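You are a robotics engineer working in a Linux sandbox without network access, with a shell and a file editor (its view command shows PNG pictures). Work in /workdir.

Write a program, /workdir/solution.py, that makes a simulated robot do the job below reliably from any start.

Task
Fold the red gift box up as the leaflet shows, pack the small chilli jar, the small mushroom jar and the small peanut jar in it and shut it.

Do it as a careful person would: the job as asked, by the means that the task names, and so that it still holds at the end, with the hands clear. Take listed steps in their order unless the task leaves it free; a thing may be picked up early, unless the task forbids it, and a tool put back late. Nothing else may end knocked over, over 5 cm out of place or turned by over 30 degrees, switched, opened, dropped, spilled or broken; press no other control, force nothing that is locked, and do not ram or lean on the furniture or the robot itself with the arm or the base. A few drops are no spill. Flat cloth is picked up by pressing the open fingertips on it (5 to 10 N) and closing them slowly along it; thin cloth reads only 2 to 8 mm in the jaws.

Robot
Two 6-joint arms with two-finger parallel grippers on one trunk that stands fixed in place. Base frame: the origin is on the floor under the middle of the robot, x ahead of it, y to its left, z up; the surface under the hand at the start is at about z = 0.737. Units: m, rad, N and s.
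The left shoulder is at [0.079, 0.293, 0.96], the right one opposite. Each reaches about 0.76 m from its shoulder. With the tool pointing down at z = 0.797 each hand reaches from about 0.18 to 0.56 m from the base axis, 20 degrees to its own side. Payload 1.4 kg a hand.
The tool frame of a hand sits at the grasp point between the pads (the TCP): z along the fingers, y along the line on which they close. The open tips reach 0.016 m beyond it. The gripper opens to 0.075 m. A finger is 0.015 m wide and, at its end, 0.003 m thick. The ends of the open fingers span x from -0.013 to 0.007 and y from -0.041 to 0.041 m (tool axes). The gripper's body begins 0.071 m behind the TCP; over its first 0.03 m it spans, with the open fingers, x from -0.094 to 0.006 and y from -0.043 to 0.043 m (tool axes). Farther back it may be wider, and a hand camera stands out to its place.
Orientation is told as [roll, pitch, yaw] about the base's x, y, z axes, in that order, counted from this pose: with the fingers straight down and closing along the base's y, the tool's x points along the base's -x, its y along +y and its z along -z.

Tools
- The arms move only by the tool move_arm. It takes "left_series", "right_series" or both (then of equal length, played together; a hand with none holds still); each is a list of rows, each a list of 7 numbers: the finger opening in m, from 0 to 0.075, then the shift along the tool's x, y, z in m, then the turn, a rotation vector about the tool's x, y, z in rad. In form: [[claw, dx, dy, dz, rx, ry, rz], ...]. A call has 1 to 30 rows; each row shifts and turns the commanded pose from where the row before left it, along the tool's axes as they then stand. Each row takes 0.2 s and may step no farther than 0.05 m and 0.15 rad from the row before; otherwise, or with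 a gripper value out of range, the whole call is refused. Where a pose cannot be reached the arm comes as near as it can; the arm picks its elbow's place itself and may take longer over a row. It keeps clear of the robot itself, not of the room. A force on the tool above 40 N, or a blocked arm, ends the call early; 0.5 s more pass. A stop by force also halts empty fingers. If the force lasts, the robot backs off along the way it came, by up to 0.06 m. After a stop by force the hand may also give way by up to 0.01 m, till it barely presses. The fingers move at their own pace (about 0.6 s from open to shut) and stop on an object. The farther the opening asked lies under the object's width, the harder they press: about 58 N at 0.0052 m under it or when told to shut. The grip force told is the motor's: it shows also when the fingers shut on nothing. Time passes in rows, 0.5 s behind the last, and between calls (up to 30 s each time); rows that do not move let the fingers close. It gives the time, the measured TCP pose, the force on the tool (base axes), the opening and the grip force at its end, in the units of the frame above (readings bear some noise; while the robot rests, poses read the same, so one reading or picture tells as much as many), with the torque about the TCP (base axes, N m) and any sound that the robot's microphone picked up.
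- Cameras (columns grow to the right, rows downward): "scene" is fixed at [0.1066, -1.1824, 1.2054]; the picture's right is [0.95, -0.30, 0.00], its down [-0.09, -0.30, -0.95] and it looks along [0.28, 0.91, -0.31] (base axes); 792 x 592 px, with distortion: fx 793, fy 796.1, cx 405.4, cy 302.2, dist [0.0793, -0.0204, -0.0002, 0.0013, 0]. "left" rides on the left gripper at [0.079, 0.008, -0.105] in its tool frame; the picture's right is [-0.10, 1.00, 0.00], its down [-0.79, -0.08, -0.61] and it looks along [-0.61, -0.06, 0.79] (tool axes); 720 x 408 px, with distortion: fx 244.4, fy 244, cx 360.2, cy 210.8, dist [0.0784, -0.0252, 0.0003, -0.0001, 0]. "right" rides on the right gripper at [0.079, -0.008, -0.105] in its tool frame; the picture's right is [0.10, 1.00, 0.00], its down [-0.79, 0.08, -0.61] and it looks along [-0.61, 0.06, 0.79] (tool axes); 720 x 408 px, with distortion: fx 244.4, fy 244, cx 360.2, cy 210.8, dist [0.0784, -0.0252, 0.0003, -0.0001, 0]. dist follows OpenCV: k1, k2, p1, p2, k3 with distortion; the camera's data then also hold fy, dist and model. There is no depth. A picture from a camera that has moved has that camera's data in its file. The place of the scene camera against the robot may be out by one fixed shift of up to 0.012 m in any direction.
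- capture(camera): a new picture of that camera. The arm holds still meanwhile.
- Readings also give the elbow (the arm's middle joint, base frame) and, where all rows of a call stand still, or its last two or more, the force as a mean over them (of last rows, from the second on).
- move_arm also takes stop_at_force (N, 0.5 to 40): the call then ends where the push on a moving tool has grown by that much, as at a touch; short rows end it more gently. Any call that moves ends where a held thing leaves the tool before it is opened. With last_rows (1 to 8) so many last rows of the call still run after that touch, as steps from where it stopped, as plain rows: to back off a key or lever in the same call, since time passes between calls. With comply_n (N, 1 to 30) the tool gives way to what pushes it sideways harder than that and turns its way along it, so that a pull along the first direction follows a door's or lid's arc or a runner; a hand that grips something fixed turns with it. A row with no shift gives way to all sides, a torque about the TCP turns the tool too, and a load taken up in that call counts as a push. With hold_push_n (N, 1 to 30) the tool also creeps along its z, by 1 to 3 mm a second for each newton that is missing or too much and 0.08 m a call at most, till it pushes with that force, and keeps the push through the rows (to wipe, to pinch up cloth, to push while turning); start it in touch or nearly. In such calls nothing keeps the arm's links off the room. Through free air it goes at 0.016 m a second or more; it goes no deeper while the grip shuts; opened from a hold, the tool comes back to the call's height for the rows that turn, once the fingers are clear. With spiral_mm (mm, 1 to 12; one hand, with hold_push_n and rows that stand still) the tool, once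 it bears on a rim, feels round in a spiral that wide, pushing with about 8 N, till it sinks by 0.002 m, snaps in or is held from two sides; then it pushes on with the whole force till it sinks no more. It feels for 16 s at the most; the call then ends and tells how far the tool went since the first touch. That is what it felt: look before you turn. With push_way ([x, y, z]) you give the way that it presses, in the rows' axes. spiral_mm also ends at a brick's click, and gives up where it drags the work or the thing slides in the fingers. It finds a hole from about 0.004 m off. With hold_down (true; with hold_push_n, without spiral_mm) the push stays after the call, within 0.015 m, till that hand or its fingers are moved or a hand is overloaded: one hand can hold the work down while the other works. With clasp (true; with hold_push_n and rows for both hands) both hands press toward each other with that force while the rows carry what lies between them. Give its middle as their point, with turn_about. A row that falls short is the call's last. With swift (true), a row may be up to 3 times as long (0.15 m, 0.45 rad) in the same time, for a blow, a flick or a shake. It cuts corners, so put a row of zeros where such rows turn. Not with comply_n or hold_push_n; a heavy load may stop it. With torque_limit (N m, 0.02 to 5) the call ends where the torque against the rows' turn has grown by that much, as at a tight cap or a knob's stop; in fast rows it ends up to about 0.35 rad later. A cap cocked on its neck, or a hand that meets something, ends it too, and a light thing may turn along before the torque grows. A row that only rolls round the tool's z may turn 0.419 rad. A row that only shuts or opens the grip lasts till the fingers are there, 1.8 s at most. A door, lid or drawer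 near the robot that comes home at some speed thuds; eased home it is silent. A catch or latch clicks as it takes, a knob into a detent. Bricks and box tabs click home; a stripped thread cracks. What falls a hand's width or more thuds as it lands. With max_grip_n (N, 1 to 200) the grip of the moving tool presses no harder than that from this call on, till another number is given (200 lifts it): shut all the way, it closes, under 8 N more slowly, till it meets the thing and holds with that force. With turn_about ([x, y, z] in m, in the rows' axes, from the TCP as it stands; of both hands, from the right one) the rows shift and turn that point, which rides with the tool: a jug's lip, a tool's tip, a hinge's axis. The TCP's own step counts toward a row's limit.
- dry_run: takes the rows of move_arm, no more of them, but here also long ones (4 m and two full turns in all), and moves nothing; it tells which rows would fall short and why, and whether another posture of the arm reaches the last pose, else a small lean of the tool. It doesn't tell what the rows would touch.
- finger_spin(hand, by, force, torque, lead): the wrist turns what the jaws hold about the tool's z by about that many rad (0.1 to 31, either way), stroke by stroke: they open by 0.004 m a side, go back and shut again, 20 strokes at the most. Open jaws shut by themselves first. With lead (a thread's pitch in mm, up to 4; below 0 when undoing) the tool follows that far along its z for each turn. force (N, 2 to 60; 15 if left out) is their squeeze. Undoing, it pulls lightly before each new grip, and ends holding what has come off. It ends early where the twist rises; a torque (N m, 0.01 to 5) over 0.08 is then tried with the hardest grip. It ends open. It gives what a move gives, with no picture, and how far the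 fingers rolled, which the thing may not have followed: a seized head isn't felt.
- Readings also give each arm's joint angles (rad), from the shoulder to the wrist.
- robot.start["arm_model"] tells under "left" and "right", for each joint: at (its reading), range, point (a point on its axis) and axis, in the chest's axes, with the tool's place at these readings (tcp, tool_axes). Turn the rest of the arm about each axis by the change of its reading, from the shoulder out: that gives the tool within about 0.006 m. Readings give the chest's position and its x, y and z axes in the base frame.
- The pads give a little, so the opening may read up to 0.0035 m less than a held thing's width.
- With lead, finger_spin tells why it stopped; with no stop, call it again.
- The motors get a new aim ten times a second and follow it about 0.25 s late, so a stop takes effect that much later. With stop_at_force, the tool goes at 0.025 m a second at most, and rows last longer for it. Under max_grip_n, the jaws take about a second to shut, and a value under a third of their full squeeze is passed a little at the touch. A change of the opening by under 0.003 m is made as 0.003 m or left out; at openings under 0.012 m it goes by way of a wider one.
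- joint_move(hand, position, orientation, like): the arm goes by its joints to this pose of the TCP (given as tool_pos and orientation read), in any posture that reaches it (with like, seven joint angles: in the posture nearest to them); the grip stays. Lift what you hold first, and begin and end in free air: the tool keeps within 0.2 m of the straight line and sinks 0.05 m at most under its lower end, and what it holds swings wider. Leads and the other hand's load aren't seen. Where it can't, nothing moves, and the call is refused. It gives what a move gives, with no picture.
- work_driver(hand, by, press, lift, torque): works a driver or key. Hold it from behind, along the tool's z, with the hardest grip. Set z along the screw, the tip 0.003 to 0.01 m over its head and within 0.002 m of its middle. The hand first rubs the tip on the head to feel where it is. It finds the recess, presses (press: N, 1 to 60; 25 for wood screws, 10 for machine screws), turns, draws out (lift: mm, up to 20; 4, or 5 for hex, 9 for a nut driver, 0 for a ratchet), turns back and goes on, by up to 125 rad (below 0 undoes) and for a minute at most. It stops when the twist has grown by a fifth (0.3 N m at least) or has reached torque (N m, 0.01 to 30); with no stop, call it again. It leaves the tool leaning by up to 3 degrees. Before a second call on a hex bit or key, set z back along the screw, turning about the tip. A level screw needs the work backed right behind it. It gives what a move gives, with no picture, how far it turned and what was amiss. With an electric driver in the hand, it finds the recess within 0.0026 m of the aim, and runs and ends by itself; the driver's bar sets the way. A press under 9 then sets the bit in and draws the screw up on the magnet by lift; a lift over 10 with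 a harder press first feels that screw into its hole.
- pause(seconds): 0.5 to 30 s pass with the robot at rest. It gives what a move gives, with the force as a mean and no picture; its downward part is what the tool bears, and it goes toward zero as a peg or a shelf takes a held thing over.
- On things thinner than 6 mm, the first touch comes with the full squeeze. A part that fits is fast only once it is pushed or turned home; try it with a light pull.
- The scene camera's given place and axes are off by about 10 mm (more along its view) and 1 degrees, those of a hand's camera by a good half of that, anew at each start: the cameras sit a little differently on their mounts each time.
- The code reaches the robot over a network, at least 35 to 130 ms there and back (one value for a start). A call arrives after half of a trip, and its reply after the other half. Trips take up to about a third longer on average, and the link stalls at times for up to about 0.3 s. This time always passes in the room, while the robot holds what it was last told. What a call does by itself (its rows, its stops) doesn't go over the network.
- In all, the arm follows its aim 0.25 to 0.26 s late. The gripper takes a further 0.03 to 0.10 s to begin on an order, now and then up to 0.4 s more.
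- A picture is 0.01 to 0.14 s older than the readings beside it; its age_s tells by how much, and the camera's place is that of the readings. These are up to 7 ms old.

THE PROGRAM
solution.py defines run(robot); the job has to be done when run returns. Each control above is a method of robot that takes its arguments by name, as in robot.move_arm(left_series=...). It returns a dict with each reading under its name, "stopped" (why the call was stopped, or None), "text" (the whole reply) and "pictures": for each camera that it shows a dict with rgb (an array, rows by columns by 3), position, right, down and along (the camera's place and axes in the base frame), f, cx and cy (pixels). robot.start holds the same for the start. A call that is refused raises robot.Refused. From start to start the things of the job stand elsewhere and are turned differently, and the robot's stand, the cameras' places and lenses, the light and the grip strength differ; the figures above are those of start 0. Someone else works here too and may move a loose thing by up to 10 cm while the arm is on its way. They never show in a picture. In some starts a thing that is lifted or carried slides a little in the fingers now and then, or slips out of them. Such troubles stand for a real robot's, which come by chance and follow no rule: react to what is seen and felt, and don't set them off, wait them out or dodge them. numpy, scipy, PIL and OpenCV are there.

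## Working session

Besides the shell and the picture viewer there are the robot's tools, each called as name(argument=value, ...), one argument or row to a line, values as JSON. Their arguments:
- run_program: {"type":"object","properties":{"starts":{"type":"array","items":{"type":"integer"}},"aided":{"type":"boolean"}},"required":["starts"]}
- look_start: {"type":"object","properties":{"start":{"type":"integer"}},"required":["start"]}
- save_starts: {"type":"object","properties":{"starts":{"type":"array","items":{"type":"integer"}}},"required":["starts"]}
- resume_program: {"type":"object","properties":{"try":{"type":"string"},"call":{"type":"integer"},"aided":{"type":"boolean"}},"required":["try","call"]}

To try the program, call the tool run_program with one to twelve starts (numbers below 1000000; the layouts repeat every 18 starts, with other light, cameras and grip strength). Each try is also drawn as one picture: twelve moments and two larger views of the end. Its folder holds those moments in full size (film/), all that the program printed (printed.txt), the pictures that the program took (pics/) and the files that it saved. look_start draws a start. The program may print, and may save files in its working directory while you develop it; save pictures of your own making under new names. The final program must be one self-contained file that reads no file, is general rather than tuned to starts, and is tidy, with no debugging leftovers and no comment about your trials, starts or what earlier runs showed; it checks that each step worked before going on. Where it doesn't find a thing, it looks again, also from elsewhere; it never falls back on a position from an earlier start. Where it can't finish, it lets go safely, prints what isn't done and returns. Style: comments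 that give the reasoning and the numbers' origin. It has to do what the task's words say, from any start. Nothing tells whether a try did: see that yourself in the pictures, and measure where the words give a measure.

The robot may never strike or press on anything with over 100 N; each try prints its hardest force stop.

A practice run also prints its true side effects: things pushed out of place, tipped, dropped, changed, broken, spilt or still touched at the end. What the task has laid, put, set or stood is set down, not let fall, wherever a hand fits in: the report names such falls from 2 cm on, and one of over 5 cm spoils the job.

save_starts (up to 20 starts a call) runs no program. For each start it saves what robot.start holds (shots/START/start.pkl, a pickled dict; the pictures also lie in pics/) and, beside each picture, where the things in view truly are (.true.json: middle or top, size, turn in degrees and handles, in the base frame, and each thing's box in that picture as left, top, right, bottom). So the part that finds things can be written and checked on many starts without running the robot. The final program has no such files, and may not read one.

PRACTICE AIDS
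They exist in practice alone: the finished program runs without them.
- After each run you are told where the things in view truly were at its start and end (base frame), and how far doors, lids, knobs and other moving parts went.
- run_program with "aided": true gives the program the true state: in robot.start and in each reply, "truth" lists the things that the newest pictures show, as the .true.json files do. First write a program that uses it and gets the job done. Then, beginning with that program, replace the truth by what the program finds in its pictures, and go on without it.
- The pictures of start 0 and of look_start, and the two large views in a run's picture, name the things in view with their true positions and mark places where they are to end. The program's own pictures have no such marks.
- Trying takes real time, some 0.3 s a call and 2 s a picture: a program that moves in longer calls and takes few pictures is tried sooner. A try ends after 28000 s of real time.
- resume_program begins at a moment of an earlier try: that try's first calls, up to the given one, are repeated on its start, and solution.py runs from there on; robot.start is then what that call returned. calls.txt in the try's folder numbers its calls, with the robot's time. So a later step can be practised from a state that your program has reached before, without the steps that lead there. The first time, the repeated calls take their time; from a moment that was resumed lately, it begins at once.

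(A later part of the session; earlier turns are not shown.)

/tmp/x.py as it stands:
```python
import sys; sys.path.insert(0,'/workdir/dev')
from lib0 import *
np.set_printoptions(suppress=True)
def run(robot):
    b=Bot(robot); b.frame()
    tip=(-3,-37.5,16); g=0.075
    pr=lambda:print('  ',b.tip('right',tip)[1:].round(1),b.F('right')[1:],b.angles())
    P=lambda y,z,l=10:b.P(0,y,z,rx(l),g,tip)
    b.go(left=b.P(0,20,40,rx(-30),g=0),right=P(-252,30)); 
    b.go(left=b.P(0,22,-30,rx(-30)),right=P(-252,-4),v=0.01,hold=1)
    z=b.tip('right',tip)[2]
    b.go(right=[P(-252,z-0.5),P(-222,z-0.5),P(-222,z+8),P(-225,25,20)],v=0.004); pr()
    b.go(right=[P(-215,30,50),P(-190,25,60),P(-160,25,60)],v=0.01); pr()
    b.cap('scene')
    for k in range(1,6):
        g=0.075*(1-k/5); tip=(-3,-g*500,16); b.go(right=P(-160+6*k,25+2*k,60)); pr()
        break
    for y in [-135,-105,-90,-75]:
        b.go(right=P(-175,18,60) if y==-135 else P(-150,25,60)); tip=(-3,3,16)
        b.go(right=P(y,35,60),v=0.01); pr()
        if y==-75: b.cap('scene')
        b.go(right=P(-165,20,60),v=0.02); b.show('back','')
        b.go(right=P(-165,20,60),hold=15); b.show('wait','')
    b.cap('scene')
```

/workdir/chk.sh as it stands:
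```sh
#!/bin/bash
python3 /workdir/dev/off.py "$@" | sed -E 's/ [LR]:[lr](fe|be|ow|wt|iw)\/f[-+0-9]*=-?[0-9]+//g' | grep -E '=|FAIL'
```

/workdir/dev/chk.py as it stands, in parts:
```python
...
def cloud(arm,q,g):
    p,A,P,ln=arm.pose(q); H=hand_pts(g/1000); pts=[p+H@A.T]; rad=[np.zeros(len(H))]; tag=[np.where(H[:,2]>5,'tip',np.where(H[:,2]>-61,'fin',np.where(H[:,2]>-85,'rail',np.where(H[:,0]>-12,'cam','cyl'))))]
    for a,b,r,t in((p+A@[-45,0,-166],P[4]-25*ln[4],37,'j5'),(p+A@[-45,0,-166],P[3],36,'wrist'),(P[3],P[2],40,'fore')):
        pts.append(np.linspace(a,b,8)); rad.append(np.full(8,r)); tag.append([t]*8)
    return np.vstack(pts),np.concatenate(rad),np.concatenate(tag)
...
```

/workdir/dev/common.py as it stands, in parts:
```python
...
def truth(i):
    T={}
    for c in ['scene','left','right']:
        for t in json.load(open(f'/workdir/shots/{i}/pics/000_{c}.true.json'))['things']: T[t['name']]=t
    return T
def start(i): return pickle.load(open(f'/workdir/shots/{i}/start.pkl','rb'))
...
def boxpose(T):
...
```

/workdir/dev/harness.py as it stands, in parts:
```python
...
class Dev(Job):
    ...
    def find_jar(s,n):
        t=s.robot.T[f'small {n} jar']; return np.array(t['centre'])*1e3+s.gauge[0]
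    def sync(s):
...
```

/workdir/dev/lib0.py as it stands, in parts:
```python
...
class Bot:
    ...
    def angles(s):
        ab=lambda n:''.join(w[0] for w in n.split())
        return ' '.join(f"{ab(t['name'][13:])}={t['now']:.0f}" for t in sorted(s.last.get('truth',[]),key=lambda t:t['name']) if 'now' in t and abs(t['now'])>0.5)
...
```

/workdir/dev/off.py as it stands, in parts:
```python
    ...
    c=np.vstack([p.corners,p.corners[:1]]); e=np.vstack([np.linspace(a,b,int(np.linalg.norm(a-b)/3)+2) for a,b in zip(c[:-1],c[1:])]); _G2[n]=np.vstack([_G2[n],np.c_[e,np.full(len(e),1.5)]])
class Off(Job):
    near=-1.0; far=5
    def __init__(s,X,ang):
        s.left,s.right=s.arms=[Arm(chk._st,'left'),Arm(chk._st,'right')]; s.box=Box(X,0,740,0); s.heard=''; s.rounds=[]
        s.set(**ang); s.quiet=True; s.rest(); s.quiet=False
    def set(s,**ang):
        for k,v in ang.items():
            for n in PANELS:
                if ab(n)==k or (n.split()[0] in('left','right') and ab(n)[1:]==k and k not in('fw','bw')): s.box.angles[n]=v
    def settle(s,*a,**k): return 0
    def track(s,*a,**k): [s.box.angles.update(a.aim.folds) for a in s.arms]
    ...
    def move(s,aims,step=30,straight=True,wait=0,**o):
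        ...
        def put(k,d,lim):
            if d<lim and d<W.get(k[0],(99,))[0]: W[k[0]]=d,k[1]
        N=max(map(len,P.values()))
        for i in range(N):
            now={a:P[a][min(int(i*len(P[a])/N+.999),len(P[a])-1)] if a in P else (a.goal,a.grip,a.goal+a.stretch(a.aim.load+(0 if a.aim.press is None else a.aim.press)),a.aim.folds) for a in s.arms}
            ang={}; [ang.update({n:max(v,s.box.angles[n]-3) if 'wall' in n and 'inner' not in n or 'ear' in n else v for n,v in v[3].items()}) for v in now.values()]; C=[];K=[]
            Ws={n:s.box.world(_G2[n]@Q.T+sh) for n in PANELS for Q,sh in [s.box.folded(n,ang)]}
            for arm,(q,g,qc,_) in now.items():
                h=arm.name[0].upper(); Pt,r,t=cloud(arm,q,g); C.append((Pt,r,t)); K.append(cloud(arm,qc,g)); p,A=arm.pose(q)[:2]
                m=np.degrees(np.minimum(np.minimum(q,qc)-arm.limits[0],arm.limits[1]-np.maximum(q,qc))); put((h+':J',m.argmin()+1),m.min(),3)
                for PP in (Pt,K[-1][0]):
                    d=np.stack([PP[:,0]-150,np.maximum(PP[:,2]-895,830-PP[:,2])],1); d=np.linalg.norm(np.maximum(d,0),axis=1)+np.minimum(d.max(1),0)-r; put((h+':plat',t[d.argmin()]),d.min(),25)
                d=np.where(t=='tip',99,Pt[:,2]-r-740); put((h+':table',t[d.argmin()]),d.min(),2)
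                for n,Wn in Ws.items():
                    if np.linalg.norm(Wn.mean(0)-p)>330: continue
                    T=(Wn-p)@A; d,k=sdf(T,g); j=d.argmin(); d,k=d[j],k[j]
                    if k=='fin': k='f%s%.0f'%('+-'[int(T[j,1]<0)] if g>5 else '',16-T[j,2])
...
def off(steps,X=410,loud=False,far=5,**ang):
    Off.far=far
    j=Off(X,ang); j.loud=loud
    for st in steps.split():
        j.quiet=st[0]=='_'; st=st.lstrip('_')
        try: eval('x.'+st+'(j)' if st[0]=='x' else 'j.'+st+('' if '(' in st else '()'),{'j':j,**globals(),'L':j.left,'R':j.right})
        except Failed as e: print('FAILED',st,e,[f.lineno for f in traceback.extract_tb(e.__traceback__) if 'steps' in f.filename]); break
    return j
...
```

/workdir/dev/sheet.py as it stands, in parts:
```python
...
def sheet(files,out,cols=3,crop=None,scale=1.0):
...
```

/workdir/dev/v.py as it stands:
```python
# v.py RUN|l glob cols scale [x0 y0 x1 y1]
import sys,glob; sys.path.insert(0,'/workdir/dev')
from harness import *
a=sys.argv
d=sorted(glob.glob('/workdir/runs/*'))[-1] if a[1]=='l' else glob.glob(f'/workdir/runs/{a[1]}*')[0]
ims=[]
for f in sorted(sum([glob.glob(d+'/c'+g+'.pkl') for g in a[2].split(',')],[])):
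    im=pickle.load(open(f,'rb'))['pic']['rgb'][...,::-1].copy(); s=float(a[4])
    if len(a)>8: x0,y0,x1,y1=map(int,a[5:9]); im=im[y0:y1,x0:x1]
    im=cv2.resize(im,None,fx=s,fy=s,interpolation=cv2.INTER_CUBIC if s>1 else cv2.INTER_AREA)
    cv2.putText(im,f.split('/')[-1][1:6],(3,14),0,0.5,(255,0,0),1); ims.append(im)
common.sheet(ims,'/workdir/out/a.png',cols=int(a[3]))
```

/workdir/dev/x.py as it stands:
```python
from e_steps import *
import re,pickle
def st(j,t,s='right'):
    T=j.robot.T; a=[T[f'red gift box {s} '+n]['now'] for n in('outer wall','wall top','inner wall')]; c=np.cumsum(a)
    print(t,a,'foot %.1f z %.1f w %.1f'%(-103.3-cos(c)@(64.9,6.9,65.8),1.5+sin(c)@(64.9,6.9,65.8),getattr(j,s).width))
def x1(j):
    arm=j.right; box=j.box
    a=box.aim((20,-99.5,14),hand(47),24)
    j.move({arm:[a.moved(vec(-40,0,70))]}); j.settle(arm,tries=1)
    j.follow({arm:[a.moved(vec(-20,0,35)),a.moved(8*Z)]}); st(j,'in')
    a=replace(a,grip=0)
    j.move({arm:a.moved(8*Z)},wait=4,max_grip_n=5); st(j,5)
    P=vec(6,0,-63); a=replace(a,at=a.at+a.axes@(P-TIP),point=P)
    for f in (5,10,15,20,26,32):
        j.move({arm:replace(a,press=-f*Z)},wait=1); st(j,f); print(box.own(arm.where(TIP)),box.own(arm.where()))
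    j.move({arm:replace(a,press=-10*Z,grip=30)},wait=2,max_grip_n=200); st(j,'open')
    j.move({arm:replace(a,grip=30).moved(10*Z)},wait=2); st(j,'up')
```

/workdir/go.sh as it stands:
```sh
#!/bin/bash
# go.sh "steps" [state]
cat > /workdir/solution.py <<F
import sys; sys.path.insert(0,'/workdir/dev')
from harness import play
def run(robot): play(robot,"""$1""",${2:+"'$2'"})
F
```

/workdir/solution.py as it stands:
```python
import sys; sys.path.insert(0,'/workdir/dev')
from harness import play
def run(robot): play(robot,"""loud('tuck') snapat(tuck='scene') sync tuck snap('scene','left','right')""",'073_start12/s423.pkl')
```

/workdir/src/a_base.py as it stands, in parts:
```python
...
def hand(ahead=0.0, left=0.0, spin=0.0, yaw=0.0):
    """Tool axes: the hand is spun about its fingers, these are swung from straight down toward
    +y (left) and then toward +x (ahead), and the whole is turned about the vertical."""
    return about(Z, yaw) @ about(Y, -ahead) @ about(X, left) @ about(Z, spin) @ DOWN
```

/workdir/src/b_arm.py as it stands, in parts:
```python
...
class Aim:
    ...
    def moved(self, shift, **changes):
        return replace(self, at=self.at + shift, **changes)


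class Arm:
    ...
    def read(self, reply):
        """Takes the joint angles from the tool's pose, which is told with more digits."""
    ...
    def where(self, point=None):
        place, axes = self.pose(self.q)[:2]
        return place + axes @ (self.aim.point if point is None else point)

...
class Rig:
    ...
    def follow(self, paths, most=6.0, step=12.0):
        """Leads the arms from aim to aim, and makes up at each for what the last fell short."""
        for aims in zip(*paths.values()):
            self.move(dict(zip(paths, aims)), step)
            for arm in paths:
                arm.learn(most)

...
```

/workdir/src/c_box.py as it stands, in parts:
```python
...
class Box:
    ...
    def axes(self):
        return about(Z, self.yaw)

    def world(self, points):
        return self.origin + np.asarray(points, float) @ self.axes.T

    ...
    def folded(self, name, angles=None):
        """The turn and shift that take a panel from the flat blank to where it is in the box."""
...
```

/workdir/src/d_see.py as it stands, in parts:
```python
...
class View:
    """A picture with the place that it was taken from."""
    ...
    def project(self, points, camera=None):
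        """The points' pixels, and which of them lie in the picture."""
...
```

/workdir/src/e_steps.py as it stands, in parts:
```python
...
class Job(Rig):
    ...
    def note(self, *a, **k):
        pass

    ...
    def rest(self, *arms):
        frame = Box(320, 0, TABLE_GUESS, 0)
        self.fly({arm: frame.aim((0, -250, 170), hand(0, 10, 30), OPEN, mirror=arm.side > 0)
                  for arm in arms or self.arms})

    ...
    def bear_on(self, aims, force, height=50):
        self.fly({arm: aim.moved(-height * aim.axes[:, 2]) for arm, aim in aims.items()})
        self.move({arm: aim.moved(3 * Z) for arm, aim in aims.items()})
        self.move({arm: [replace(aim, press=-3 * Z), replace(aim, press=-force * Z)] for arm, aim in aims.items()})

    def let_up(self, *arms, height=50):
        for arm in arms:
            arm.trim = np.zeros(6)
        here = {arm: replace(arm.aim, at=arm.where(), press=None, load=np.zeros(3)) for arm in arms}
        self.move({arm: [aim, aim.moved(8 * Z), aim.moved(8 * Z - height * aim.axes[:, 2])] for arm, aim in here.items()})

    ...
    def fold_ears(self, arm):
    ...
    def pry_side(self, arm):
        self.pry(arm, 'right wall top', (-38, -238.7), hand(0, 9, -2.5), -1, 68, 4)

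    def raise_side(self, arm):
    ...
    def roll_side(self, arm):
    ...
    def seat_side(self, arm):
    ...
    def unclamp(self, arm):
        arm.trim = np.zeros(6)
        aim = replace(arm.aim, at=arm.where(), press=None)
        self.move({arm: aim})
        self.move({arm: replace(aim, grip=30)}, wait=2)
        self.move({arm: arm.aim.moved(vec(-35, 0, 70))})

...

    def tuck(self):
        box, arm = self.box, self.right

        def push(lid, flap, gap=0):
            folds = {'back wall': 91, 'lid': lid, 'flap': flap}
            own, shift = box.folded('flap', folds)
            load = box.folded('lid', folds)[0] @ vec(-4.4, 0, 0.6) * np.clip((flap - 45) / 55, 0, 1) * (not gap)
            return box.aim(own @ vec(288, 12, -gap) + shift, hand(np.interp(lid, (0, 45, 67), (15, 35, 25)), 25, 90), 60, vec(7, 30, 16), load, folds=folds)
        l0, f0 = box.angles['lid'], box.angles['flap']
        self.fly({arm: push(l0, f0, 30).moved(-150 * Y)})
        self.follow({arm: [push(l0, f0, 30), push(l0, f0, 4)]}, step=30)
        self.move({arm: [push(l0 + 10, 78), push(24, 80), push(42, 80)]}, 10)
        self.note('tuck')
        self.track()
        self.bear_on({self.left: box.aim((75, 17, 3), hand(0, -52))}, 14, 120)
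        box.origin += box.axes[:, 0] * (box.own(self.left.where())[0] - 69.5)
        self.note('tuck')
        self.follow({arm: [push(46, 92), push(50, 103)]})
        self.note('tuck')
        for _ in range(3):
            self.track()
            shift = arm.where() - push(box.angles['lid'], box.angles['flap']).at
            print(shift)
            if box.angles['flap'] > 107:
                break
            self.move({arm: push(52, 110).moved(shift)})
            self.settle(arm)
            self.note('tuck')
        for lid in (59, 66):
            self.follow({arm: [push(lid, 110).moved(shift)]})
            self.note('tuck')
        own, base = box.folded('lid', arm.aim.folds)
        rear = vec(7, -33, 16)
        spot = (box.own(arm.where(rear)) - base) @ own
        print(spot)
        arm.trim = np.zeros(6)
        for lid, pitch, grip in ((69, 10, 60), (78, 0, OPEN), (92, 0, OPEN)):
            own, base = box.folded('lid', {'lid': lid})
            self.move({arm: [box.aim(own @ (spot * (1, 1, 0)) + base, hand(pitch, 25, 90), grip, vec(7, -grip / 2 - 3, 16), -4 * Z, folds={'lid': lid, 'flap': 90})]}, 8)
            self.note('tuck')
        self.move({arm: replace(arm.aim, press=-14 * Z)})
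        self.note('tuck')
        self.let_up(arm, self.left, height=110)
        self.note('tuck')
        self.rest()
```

View /workdir/out/a.png

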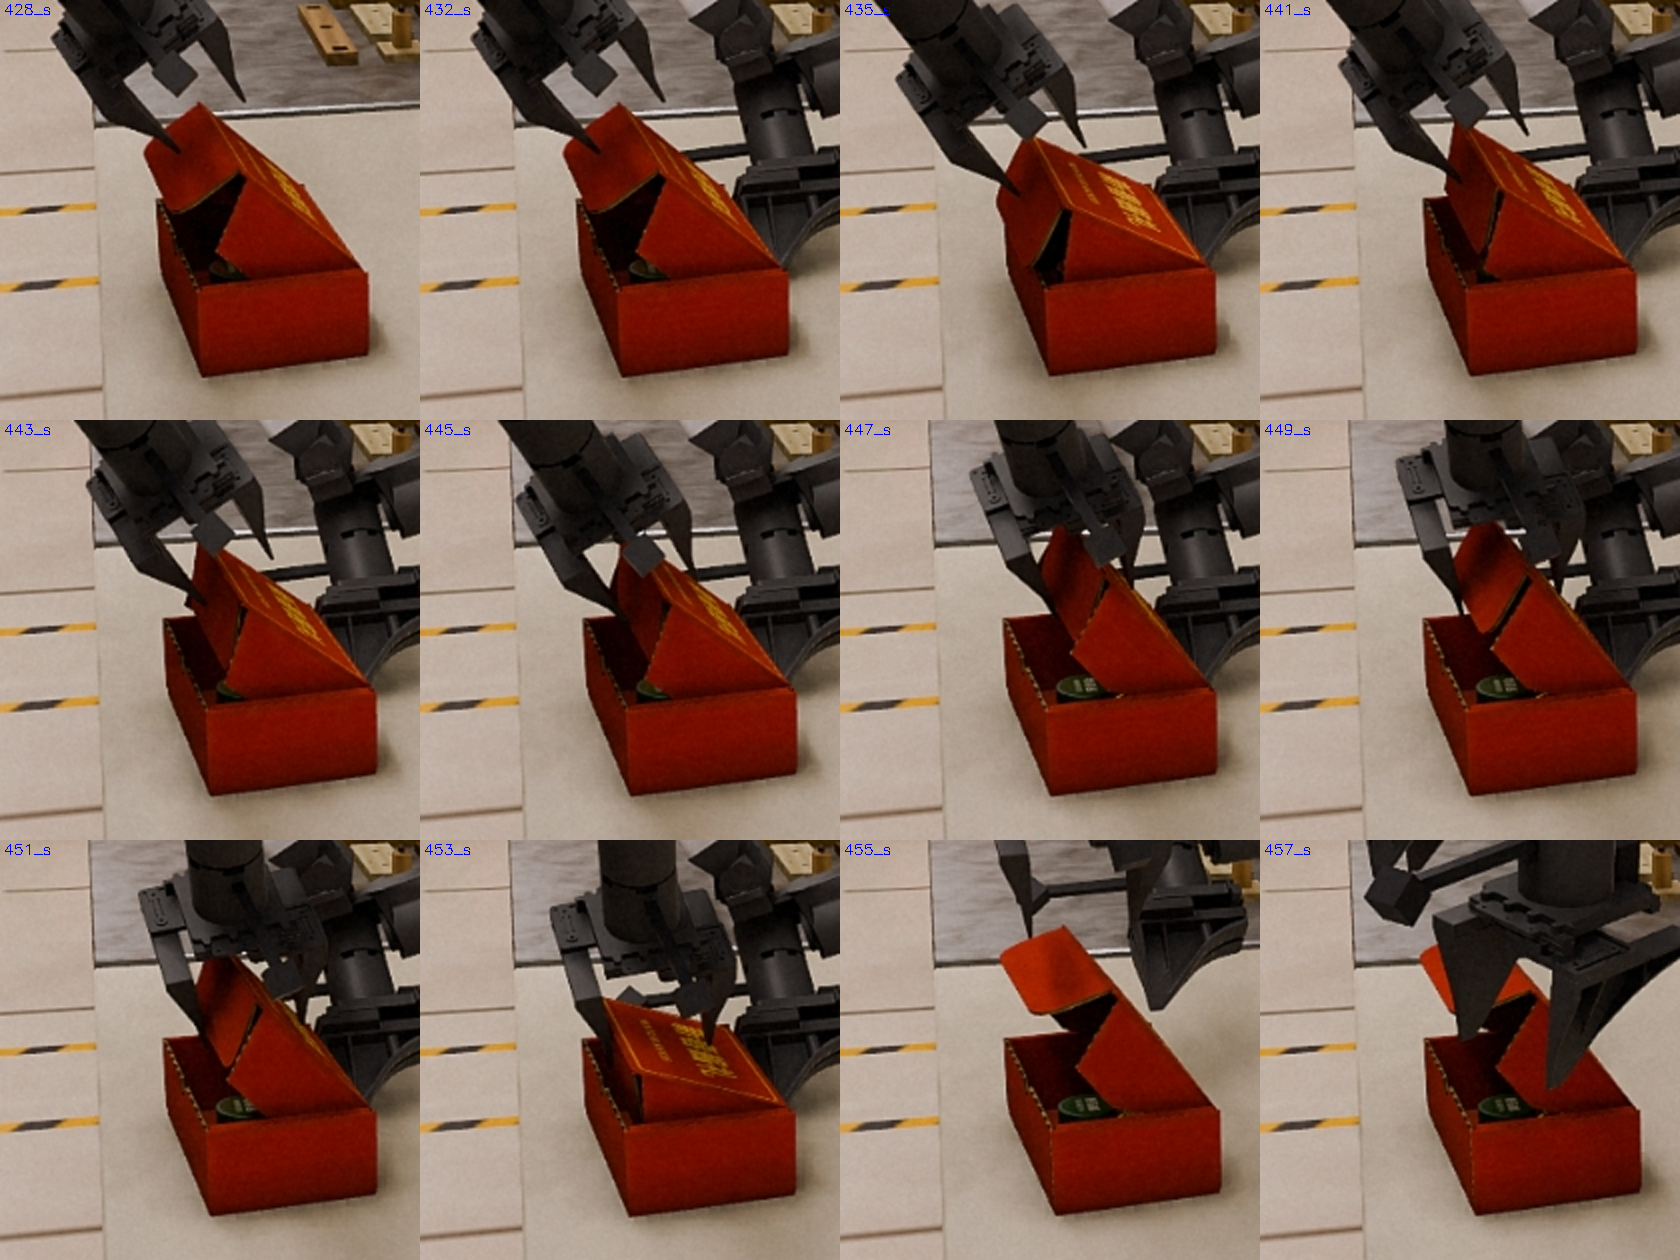

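```bash
cd /workdir; python3 - <<'E'
s=open('src/e_steps.py').read()
i=s.index('    def tuck(self):')
s=s[:i]+'''    def tuck(self):
        box, arm = self.box, self.right

        def push(lid, flap, gap=0):
            folds = {'back wall': 91, 'lid': lid, 'flap': flap}
            own, shift = box.folded('flap', folds)
            load = box.folded('lid', folds)[0] @ vec(-4.2, 0, 0.6) * np.clip((flap - f0) / (14 + f0 * 0.75), 0, 1) * (not gap)
            return box.aim(own @ vec(284, 12, -gap) + shift, hand(np.interp(lid, (0, 45, 70), (15, 0, 14)), 25, 90), 60, vec(7, 30, 16), load, folds=folds)
        l0, f0 = box.angles['lid'], box.angles['flap']
        self.fly({arm: push(l0, f0, 30).moved(-150 * Y)})
        self.follow({arm: [push(l0, f0, 30), push(l0, f0, 4)]}, step=30)
        self.move({arm: [push(l0 + (42 - l0) * k, f0 + 30) for k in (0.25, 0.6, 1)]}, 10)
        self.note('tuck')
        self.track()
        self.bear_on({self.left: box.aim((75, 17, 3), hand(0, -52))}, 14, 120)
        box.origin += box.axes[:, 0] * (box.own(self.left.where())[0] - 69.5)
        self.note('tuck')
        self.follow({arm: [push(47, 100), push(52, 110)]})
        self.settle(arm, within=2)
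        self.note('tuck')
        for lid in (58, 64, 70):
            self.follow({arm: [push(lid, 110)]})
            self.note('tuck')
        own, base = box.folded('lid', arm.aim.folds)
        rear = vec(7, -33, 16)
        spot = (box.own(arm.where(rear)) - base) @ own
        print(spot)
        arm.trim = np.zeros(6)
        for lid, pitch, out in ((73, 4, 0), (80, 0, 10), (92, 0, 20)):
            own, base = box.folded('lid', {'lid': lid})
            self.move({arm: [box.aim(own @ vec(spot[0] + out, 12, 0) + base, hand(pitch, 25, 90), OPEN, vec(7, -OPEN / 2 - 3, 16), -4 * Z, folds={'lid': lid, 'flap': 90})]}, 8)
            self.note('tuck')
        self.move({arm: replace(arm.aim, press=-14 * Z)})
        self.note('tuck')
        self.let_up(arm, self.left, height=110)
        self.note('tuck')
        self.rest()
'''
open('src/e_steps.py','w').write(s)
E
./chk.sh "tuck" X=391 bw=90 fw=88 fe=90 be=90 ow=90 wt=90 iw=90 lw=93 f=70 l=36 far=8;  ./go.sh "loud('tuck') snapat(tuck='scene') sync tuck snap('scene','left','right')" 076_start12/s456.pkl
```

```text
tuck:435 {'bw': 91, 'l': 36, 'f': 70} R:f/f+-6=5
tuck:439  L:bw/f8=6 L:l/f79=7 L:llw/cam=7
tuck:439  L:low/rail=6 L:llw/cam=8
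tuck:442 {'bw': 91, 'l': 47, 'f': 100} L:lbe/rail=2 L:low/rail=0 L:lwt/rail=5 L:liw/rail=5 L:llw/rail=5
tuck:446 {'bw': 91, 'l': 70, 'f': 110} R:l/f-2=-2 R:fw/f+1=5
tuck:459 {'l': 92, 'f': 90} L:bw/f1=1 L:l/f78=2 L:llw/f78=4 R:l/f--0=1
```

resume_program(
  try="076_start12",
  call=456,
  aided=true,
)

```text
start 12: the program ran to its end; ended at 700 s after 32 calls; force stops 0; side effects: none; picture: runs/077_start12/film.png
truly, at the start (base frame, m): red gift box middle [0.41, 0.004, 0.737], turned -94.0 degrees; small chilli jar middle [0.498, 0.3, 0.755], turned -107.0 degrees; red gift box inside top [0.413, 0.003, 0.738], turned -94.0 degrees; small mushroom jar middle [0.661, 0.23, 0.755], turned -100.0 degrees; small peanut jar middle [0.446, -0.357, 0.755], turned 10.0 degrees; red gift box right front ear middle [0.309, -0.118, 0.737], turned to -0.0 degrees (shut 90.0, open 0.0); red gift box left front ear middle [0.325, 0.137, 0.737], turned to -0.0 degrees (shut 90.0, open 0.0); red gift box front wall middle [0.316, 0.01, 0.737], turned to 0.0 degrees (shut 90.0, open 0.0); red gift box right outer wall middle [0.401, -0.132, 0.737], turned to 0.0 degrees (shut 90.0, open 0.0); red gift box left outer wall middle [0.418, 0.139, 0.737], turned to 0.0 degrees (shut 90.0, open 0.0); red gift box left wall top middle [0.421, 0.175, 0.737], turned to 0.0 degrees (shut 90.0, open 0.0); red gift box right wall top middle [0.399, -0.168, 0.737], turned to 0.0 degrees (shut 90.0, open 0.0); red gift box left inner wall middle [0.423, 0.21, 0.737], turned to 0.0 degrees (shut 90.0, open 0.0); red gift box right inner wall middle [0.396, -0.203, 0.737], turned to 0.0 degrees (shut 90.0, open 0.0); red gift box right back ear middle [0.494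, -0.129, 0.737], turned to 0.0 degrees (shut 90.0, open 0.0); red gift box left back ear middle [0.51, 0.125, 0.737], turned to 0.0 degrees (shut 90.0, open 0.0)
truly, at the end (base frame, m): red gift box left wall top middle [0.392, 0.109, 0.802], turned to 89.1 degrees (shut 90.0, open 0.0); red gift box right wall top middle [0.399, -0.091, 0.802], turned to 81.9 degrees (shut 90.0, open 0.0); red gift box left outer wall middle [0.392, 0.112, 0.77], turned to 89.6 degrees (shut 90.0, open 0.0); red gift box left inner wall middle [0.393, 0.105, 0.77], turned to 90.3 degrees (shut 90.0, open 0.0); red gift box left lid wing middle [0.393, 0.1, 0.775], turned to 92.2 degrees (shut 90.0, open 0.0); red gift box right outer wall middle [0.399, -0.095, 0.77], turned to 89.6 degrees (shut 90.0, open 0.0); red gift box right inner wall middle [0.399, -0.088, 0.771], turned to 97.5 degrees (shut 90.0, open 0.0); red gift box lid middle [0.396, 0.009, 0.8], turned to 91.0 degrees (shut 90.0, open 0.0); red gift box front wall middle [0.334, 0.007, 0.769], turned to 89.2 degrees (shut 90.0, open 0.0); red gift box tuck flap middle [0.337, 0.007, 0.768], turned to 88.6 degrees (shut 90.0, open 0.0)
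truly, parts that move: red gift box right front ear turns from 90 (shut) to 0 (open) degrees: -0 at the start, -0 to 89.6 on the way, 89.5 at the end; red gift box left front ear turns from 90 (shut) to 0 (open) degrees: -0 at the start, -0 to 89.5 on the way, 89.5 at the end; red gift box front wall turns from 90 (shut) to 0 (open) degrees: 0 at the start, 0 to 90 on the way, 89.2 at the end; red gift box right outer wall turns from 90 (shut) to 0 (open) degrees: 0 at the start, 0 to 89.6 on the way, 89.6 at the end; red gift box left outer wall turns from 90 (shut) to 0 (open) degrees: 0 at the start, 0 to 89.6 on the way, 89.6 at the end; red gift box left wall top turns from 90 (shut) to 0 (open) degrees: 0 at the start, 0 to 89.1 on the way, 89.1 at the end; red gift box right wall top turns from 90 (shut) to 0 (open) degrees: 0 at the start, 0 to 81.9 on the way, 81.9 at the end; red gift box left inner wall turns from 90 (shut) to 0 (open) degrees: 0 at the start, 0 to 90.3 on the way, 90.3 at the end
460 tuck Le(1,-1,2)F(-0,0,-2) Re(1,-1,-2)F(1,0,-1) l=46 f=90 box(9,-1,0,-0,0)
464 tuck Le(3,1,2)F(-0,-0,-14) box(-8,-0,0,0,0)
467 tuck Re(0,-1,-2)F(2,0,-3) l=53 f=111 box(-1,-0,0,-0,0)
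469 tuck Re(1,-1,1)F(2,1,-3) l=58
471 tuck Re(3,-2,4)F(3,1,-4) l=62 f=113
473 tuck Re(5,-1,5)F(3,2,-5) l=68 f=117
[179.6  11.   -4.8]
475 tuck Re(10,4,9)F(-0,0,-5) l=62 f=104
477 tuck Re(20,5,13)F(-1,0,-6)
479 tuck Re(14,2,7)F(-1,0,-4) l=87 f=92 box(-11,-3,0,1,0)
481 tuck Re(10,5,3)F(-1,-0,-17) l=91 f=89
483 tuck Le(-2,0,-6)F(0,0,1) Re(-3,-0,-4)F(0,0,1)
485 == tuck t=56 bw=91 l=91 f=89
```

```bash
cd /workdir; python3 dev/v.py l '*scene*' 4 1.6 190 220 400 430
```

```text
(no output)
```

View /workdir/out/a.png

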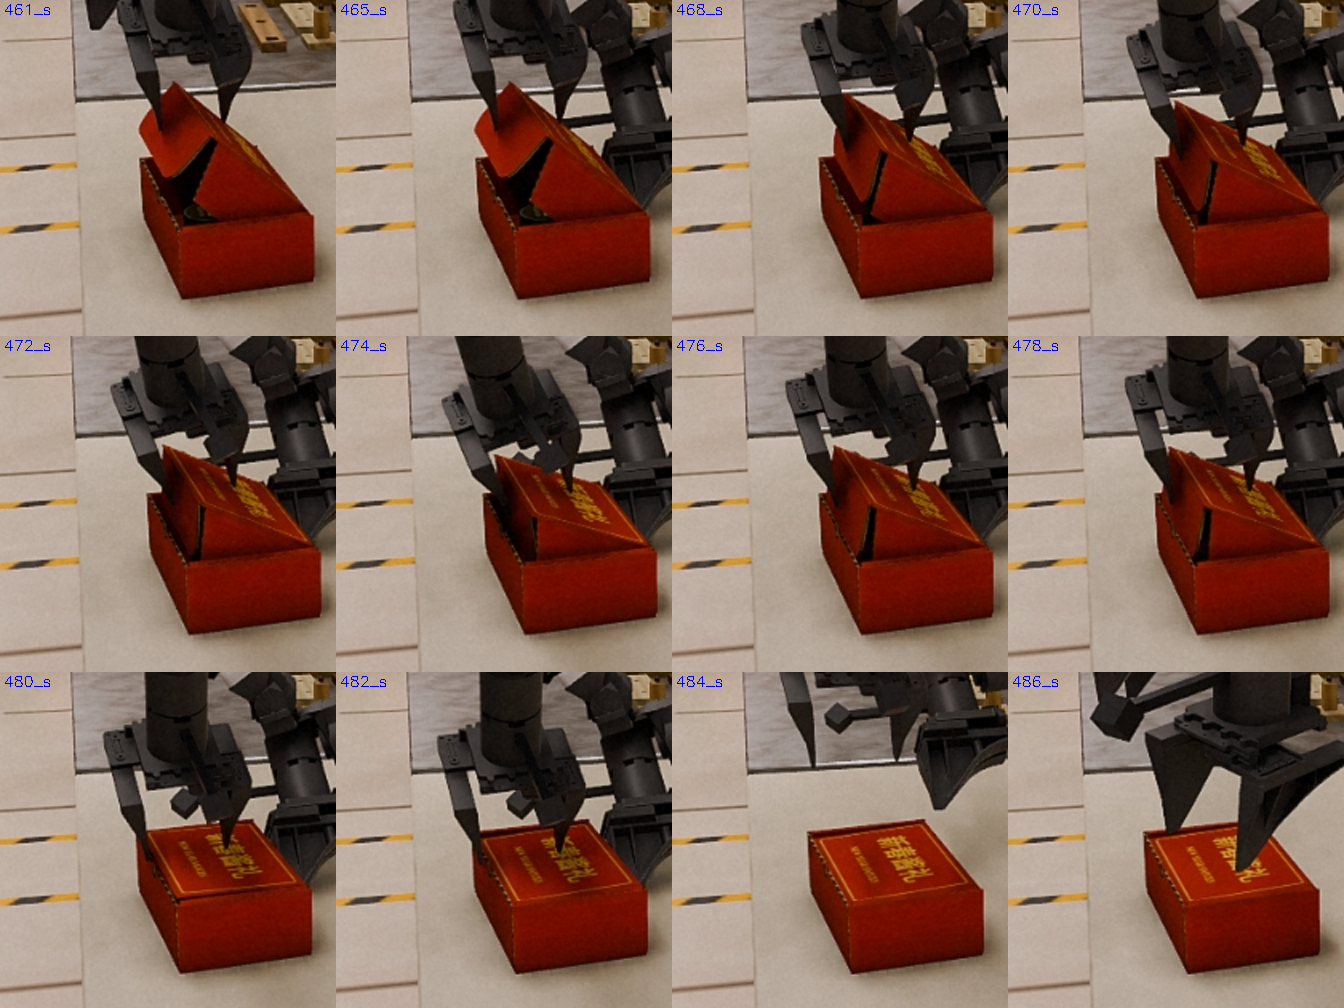

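```bash
cd /workdir && cat > dev/t.py <<'E'
from off import *
ims=[]
for i in range(18):
    T=common.truth(i); st=common.start(i); x,y,th,z=common.boxpose(T); b=Box(x*1e3,y*1e3,z*1e3,np.degrees(th))
    xs=np.arange(820,60,-3.); ys=np.arange(520,-620,-3.)
    G=np.stack(np.broadcast_arrays(xs[:,None],ys[None],z*1e3),-1)
    v=View(st['pictures']['scene']); px,ok=v.project(G)
    im=cv2.remap(v.rgb[...,::-1],px[...,0].astype(np.float32),px[...,1].astype(np.float32),1).copy()
    P=lambda p:np.round(np.c_[(520-p[:,1])/3,(820-p[:,0])/3]).astype(np.int32)
    for bb,c in((b,(255,255,0)),(Box(285,0,0,0),(255,0,0))):
      for p in PANELS.values(): cv2.polylines(im,[P(bb.world(np.c_[p.corners,0*p.corners[:,0]]))],True,c,1)
    J=[]
    for n in('chilli','mushroom','peanut'):
        c=np.array(T[f'small {n} jar']['centre'])*1e3; cv2.circle(im,tuple(P(c[None])[0].tolist()),8,(0,255,0),2); J.append(c[:2].astype(int).tolist())
    cv2.putText(im,str(i),(3,18),0,.6,(255,255,255),2); ims.append(im)
    print(i,b.origin.round(),round(b.yaw),J,v.camera[0].round(),[ (k,[round(1e3*a) for a in t['centre'][:2]]) for k,t in T.items() if 'box' not in k and 'jar' not in k])
common.sheet(ims,'/workdir/out/a.png',cols=5)
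E
cd dev && python3 t.py
```

```text
0 [347. -39. 737.] 26 [[377, 213], [298, 327], [558, -413]] [  107. -1182.  1205.] []
1 [379.  52. 748.] -21 [[373, 349], [726, 118], [432, -334]] [ 272. -832. 1227.] []
2 [242. -63. 742.] 8 [[310, 267], [528, 196], [367, -528]] [  -7. -934. 1208.] []
3 [286.  86. 740.] -23 [[468, 379], [480, 288], [290, -356]] [-124.  852. 1257.] []
4 [ 351. -110.  744.] -1 [[439, 181], [505, 307], [408, -575]] [ 160. -978. 1204.] []
5 [ 315. -113.  732.] 8 [[350, 149], [400, 254], [372, -415]] [ 255. -870. 1238.] []
6 [424.  42. 742.] -10 [[552, 414], [415, 327], [597, -227]] [ 187.  831. 1140.] []
7 [ 396. -149.  736.] 29 [[512, 233], [401, 120], [468, -469]] [ 132. -921. 1181.] []
8 [380. -31. 749.] 15 [[253, 260], [506, 216], [384, -439]] [ 205. -968. 1056.] []
9 [ 366. -178.  740.] -19 [[498, 197], [588, 56], [452, -625]] [  42. -941. 1291.] []
10 [465. 118. 744.] -30 [[670, 375], [540, 442], [468, -259]] [ 290. -746. 1094.] []
11 [ 441. -157.  733.] -23 [[446, 192], [659, 85], [325, -524]] [  131. -1024.  1053.] []
12 [410.   4. 735.] -4 [[498, 300], [661, 230], [446, -357]] [  168. -1151.  1238.] []
13 [314.  66. 735.] -26 [[433, 374], [529, 299], [352, -324]] [ 137. -813. 1062.] []
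14 [323.  39. 745.] 31 [[470, 423], [333, 273], [478, -259]] [ 214. -723. 1139.] []
15 [342. -50. 735.] -10 [[638, 101], [505, 313], [442, -389]] [ 226. -860. 1093.] []
16 [ 346. -148.  748.] -16 [[412, 138], [499, 147], [488, -423]] [ 318. -924. 1106.] []
17 [ 252. -152.  745.] -4 [[243, 198], [437, 44], [316, -466]] [  76.  702. 1207.] []
```

View /workdir/out/a.png

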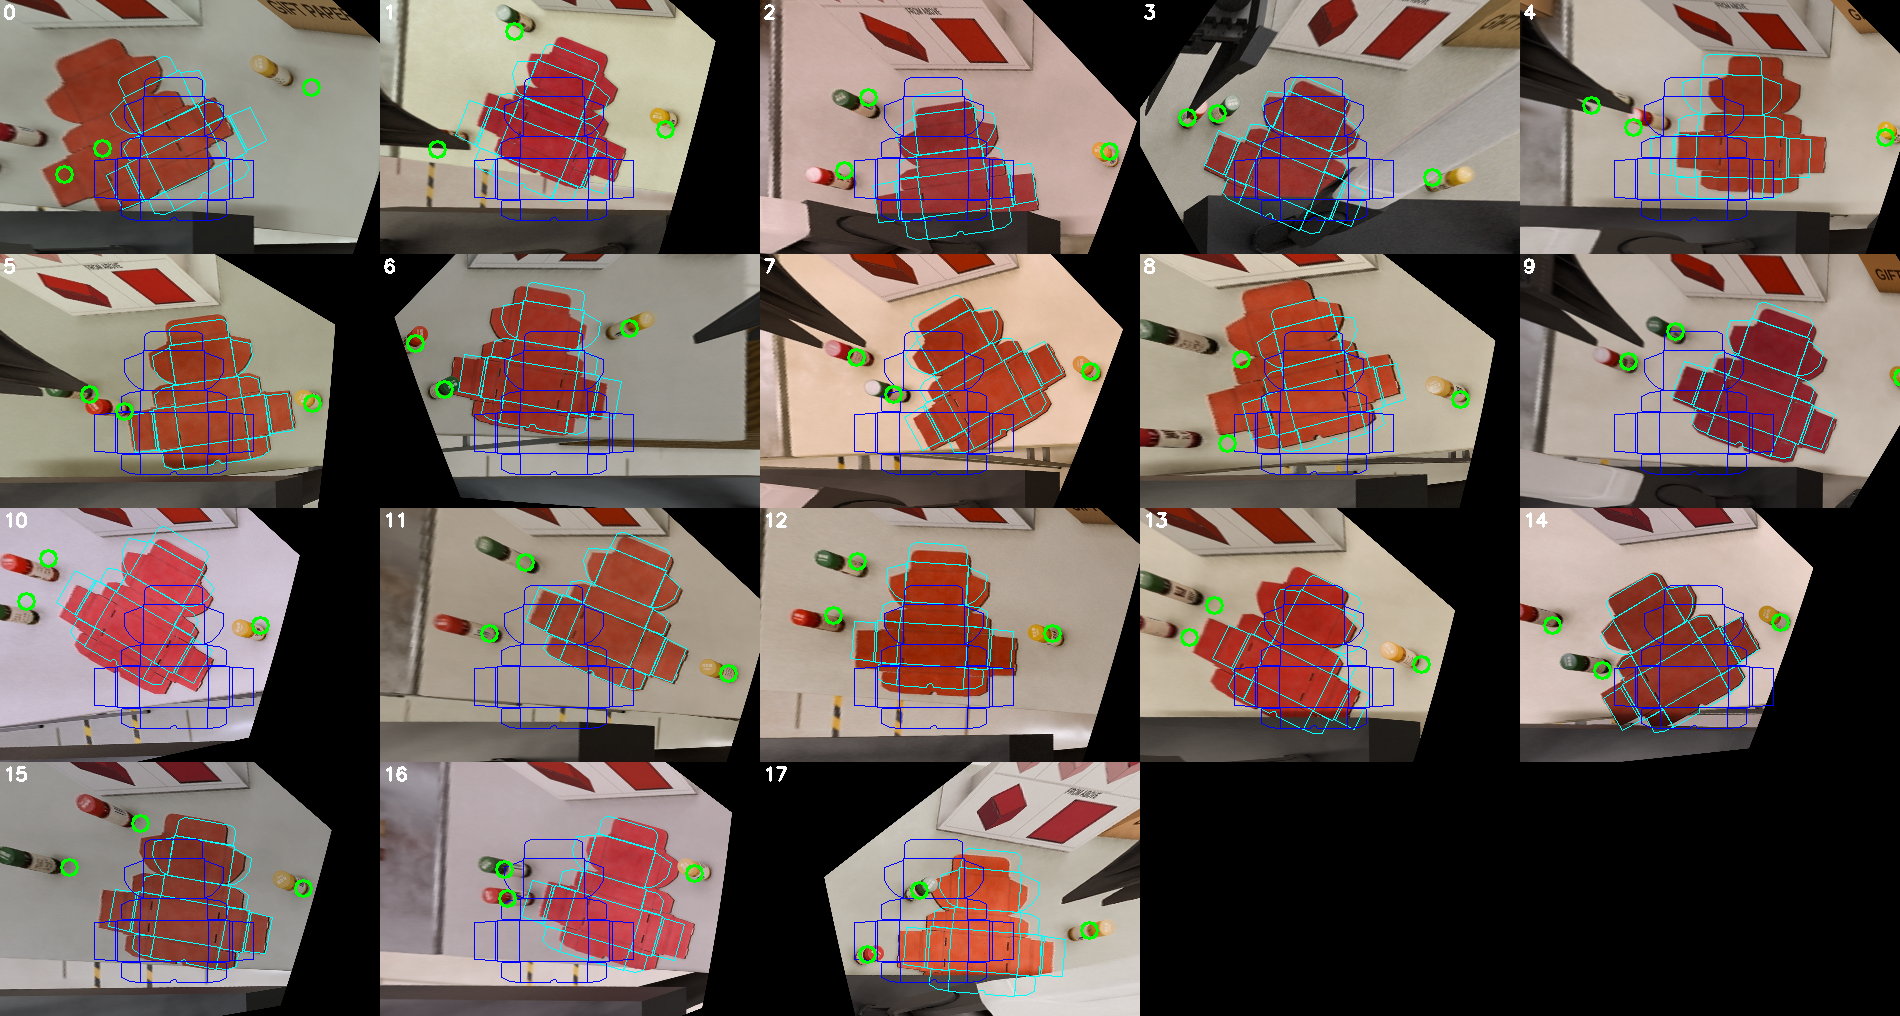

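```bash
cd /workdir && python3 - <<'E'
s=open('dev/off.py').read()
s=s.replace("h=arm.name[0].upper(); Pt,r,t=cloud(arm,q,g);","h=arm.name[0].upper(); Pt,r,t=cloud(arm,q,g); LOW.append((STEP[0],np.c_[Pt,r][Pt[:,2]-r<740+52]));")
s=s.replace("class Off(Job):","LOW=[]; STEP=['']\nclass Off(Job):")
s=s.replace("j.quiet=st[0]=='_'; st=st.lstrip('_')","j.quiet=st[0]=='_'; st=st.lstrip('_'); STEP[0]=st")
open('dev/off.py','w').write(s)
s=open('src/e_steps.py').read()
s=s.replace("frame.aim((0, -250, 170), hand(0, 10, 30), OPEN","frame.aim((10, -230, 195), hand(0, 35, 5), OPEN")
open('src/e_steps.py','w').write(s)
E
cat > dev/t.py <<'E'
from off import *
import io,contextlib,re
o=io.StringIO()
with contextlib.redirect_stdout(o):
  j=off("pry_wing set(rlw=15) raise_back set(bw=42) shift(370) flip_back set(bw=65) shift(420) pry_front set(rfe=27) lift_front flip_front set(fw=68,bw=62) fold_ears(R) fold_ears(L) rest set(bw=50,fw=62,fe=89,be=89) draw_back set(bw=85) draw_front set(fw=88) pry_side(R) raise_side(R) roll_side(R) set(row=90,rwt=90,riw=90) seat_side(R) unclamp(L) rest(L) pry_side(L) raise_side(L) roll_side(L) set(ow=90,wt=90,iw=90,bw=90) seat_side(L) unclamp(R) unclamp(L) rest",X=300,far=8)
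for l in o.getvalue().split('\n'):
    l=re.sub(r' [LR]:[lr](fe|be|ow|wt|iw)/f[-+0-9]*=-?[0-9]+','',l)
    if '=' in l or 'FAIL' in l: print(l)
im=np.full((380,600,3),255,np.uint8); P=lambda p:np.round(np.c_[(600-p[:,1])/2,(800-p[:,0])/2]).astype(np.int32)
for v in range(-600,801,100):
    cv2.line(im,(0,(800-v)//2),(600,(800-v)//2),(220,)*3); cv2.line(im,((600-v)//2,0),((600-v)//2,400),(220,)*3); cv2.putText(im,str(v),(0,(800-v)//2),0,.35,(0,0,0)); cv2.putText(im,str(v),((600-v)//2,375),0,.35,(0,0,0))
for X_ in(300,420):
  for n,p in PANELS.items():
    if X_==300 or not re.search('lid|flap',n): cv2.polylines(im,[P(Box(X_,0,0,0).world(np.c_[p.corners,0*p.corners[:,0]]))],True,(0,0,255),1)
rng=np.random.default_rng(1); C={}
for st,p in LOW:
    if len(p)==0: continue
    if st not in C: C[st]=rng.integers(0,220,3).tolist(); cv2.putText(im,st,(490,12*len(C)),0,.4,C[st])
    for a,r in zip(P(p),p[:,3]): cv2.circle(im,tuple(a.tolist()),int(r/2),C[st],-1)
cv2.imwrite('/workdir/out/a.png',cv2.resize(im,None,fx=1.6,fy=1.6))
E
cd dev && time python3 t.py
```

```text
pry_wing:99  L:l/f+-3=2 L:llw/f+-3=1
pry_wing:99  L:l/f+-0=-1 L:llw/f+-0=-1
pry_wing:100  R:rlw/f--4=4
pry_wing:100  R:rlw/f-2=-2
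raise_back:105  L:fw/f--1=4
raise_back:112  R:rlw/f-7=6
raise_back:112  R:rlw/f-21=0
raise_back:112  R:rlw/f-35=-6
raise_back:112  R:rlw/f-41=-8 R:l/f--9=7
raise_back:118 {'bw': 10} R:l/f-2=-3 R:rlw/f-53=-11
raise_back:118 {'bw': 25} R:rlw/f-49=-7
raise_back:118 {'bw': 42} R:l/f-8=-2 R:rlw/f-53=-5
raise_back:118 {'bw': 75} R:l/f-7=-1
raise_back:118 {'bw': 88} R:l/f-6=-0
raise_back:121 {'bw': 38} R:rlw/rail=-6
raise_back:122  L:fw/f-3=3
shift:127  L:plat/cam=25 R:plat/cam=25
shift:127  L:plat/cam=24 R:plat/cam=24
flip_back:138 {'bw': 42, 'l': 0} R:rlw/rail=-6
flip_back:140 {'bw': 47, 'l': 1} R:rlw/f66=-12 R:l/f19=-6
flip_back:140 {'bw': 62, 'l': 3} R:l/f19=-5 R:rlw/f65=-13
flip_back:140 {'bw': 85, 'l': 6} R:rlw/f60=-9
flip_back:140 {'bw': 105, 'l': 7} R:rlw/f21=-0
flip_back:140 {'bw': 122, 'l': 6} R:rlw/f15=1
flip_back:140 {'bw': 137, 'l': 6} R:rlw/f14=3
flip_back:145 {'bw': 62, 'l': 0} R:l/f21=-3 R:rlw/rail=-10
lift_front:165  L:fw/f-5=8
flip_front:185  L:fw/f23=-3
flip_front:187  R:J/4=1
flip_front:189 {'fw': 80} L:fw/f21=-1
flip_front:192 {'fw': 137} L:liw/cam=8 L:llw/rail=5
fold_ears:225 {'rfe': 78, 'fw': 68} R:fw/f-3=7
fold_ears:225 {'rbe': 78, 'bw': 62} R:bw/f-7=8
fold_ears:225 {'lfe': 78, 'fw': 68} L:fw/f-5=7
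fold_ears:225 {'lbe': 78, 'bw': 62} L:bw/f-8=8
draw_back:237 {'bw': 50, 'rbe': 90} R:rlw/f-65=8
draw_front:255 {'fw': 62, 'lfe': 90} L:lfe/rail=4
draw_front:255 {'fw': 62, 'lfe': 90} L:lfe/rail=-2
draw_front:256 {'fw': 62, 'lfe': 90} L:lfe/rail=-1
draw_front:262 {'fw': 97, 'lfe': 90} L:fw/rail=8 L:lfe/rail=-2
draw_front:269 {'bw': 85, 'rbe': 90} R:rlw/f-65=8
pry_side:274  R:rlw/rail=-1
unclamp:320 {'fw': 97, 'lfe': 90} L:lfe/rail=4
roll_side:298 {'low': 90, 'lwt': 94, 'liw': 64} arms/j5/j5=40
roll_side:300 {'low': 90, 'lwt': 72, 'liw': 106} arms/j5/j5=43
unclamp:319  R:rfe/rail=0 R:row/rail=-2 R:rwt/rail=-2 R:riw/rail=-2 R:rlw/f-66=7
unclamp:320  R:rfe/rail=7 R:row/rail=4 R:rwt/rail=4 R:riw/rail=4
unclamp:319  L:lfe/rail=0 L:low/rail=-2 L:lwt/rail=-2 L:liw/rail=-2
unclamp:320  L:lfe/rail=7 L:low/rail=4 L:lwt/rail=4 L:liw/rail=4
real	0m28.084s
user	0m26.408s
sys	0m1.508s
```

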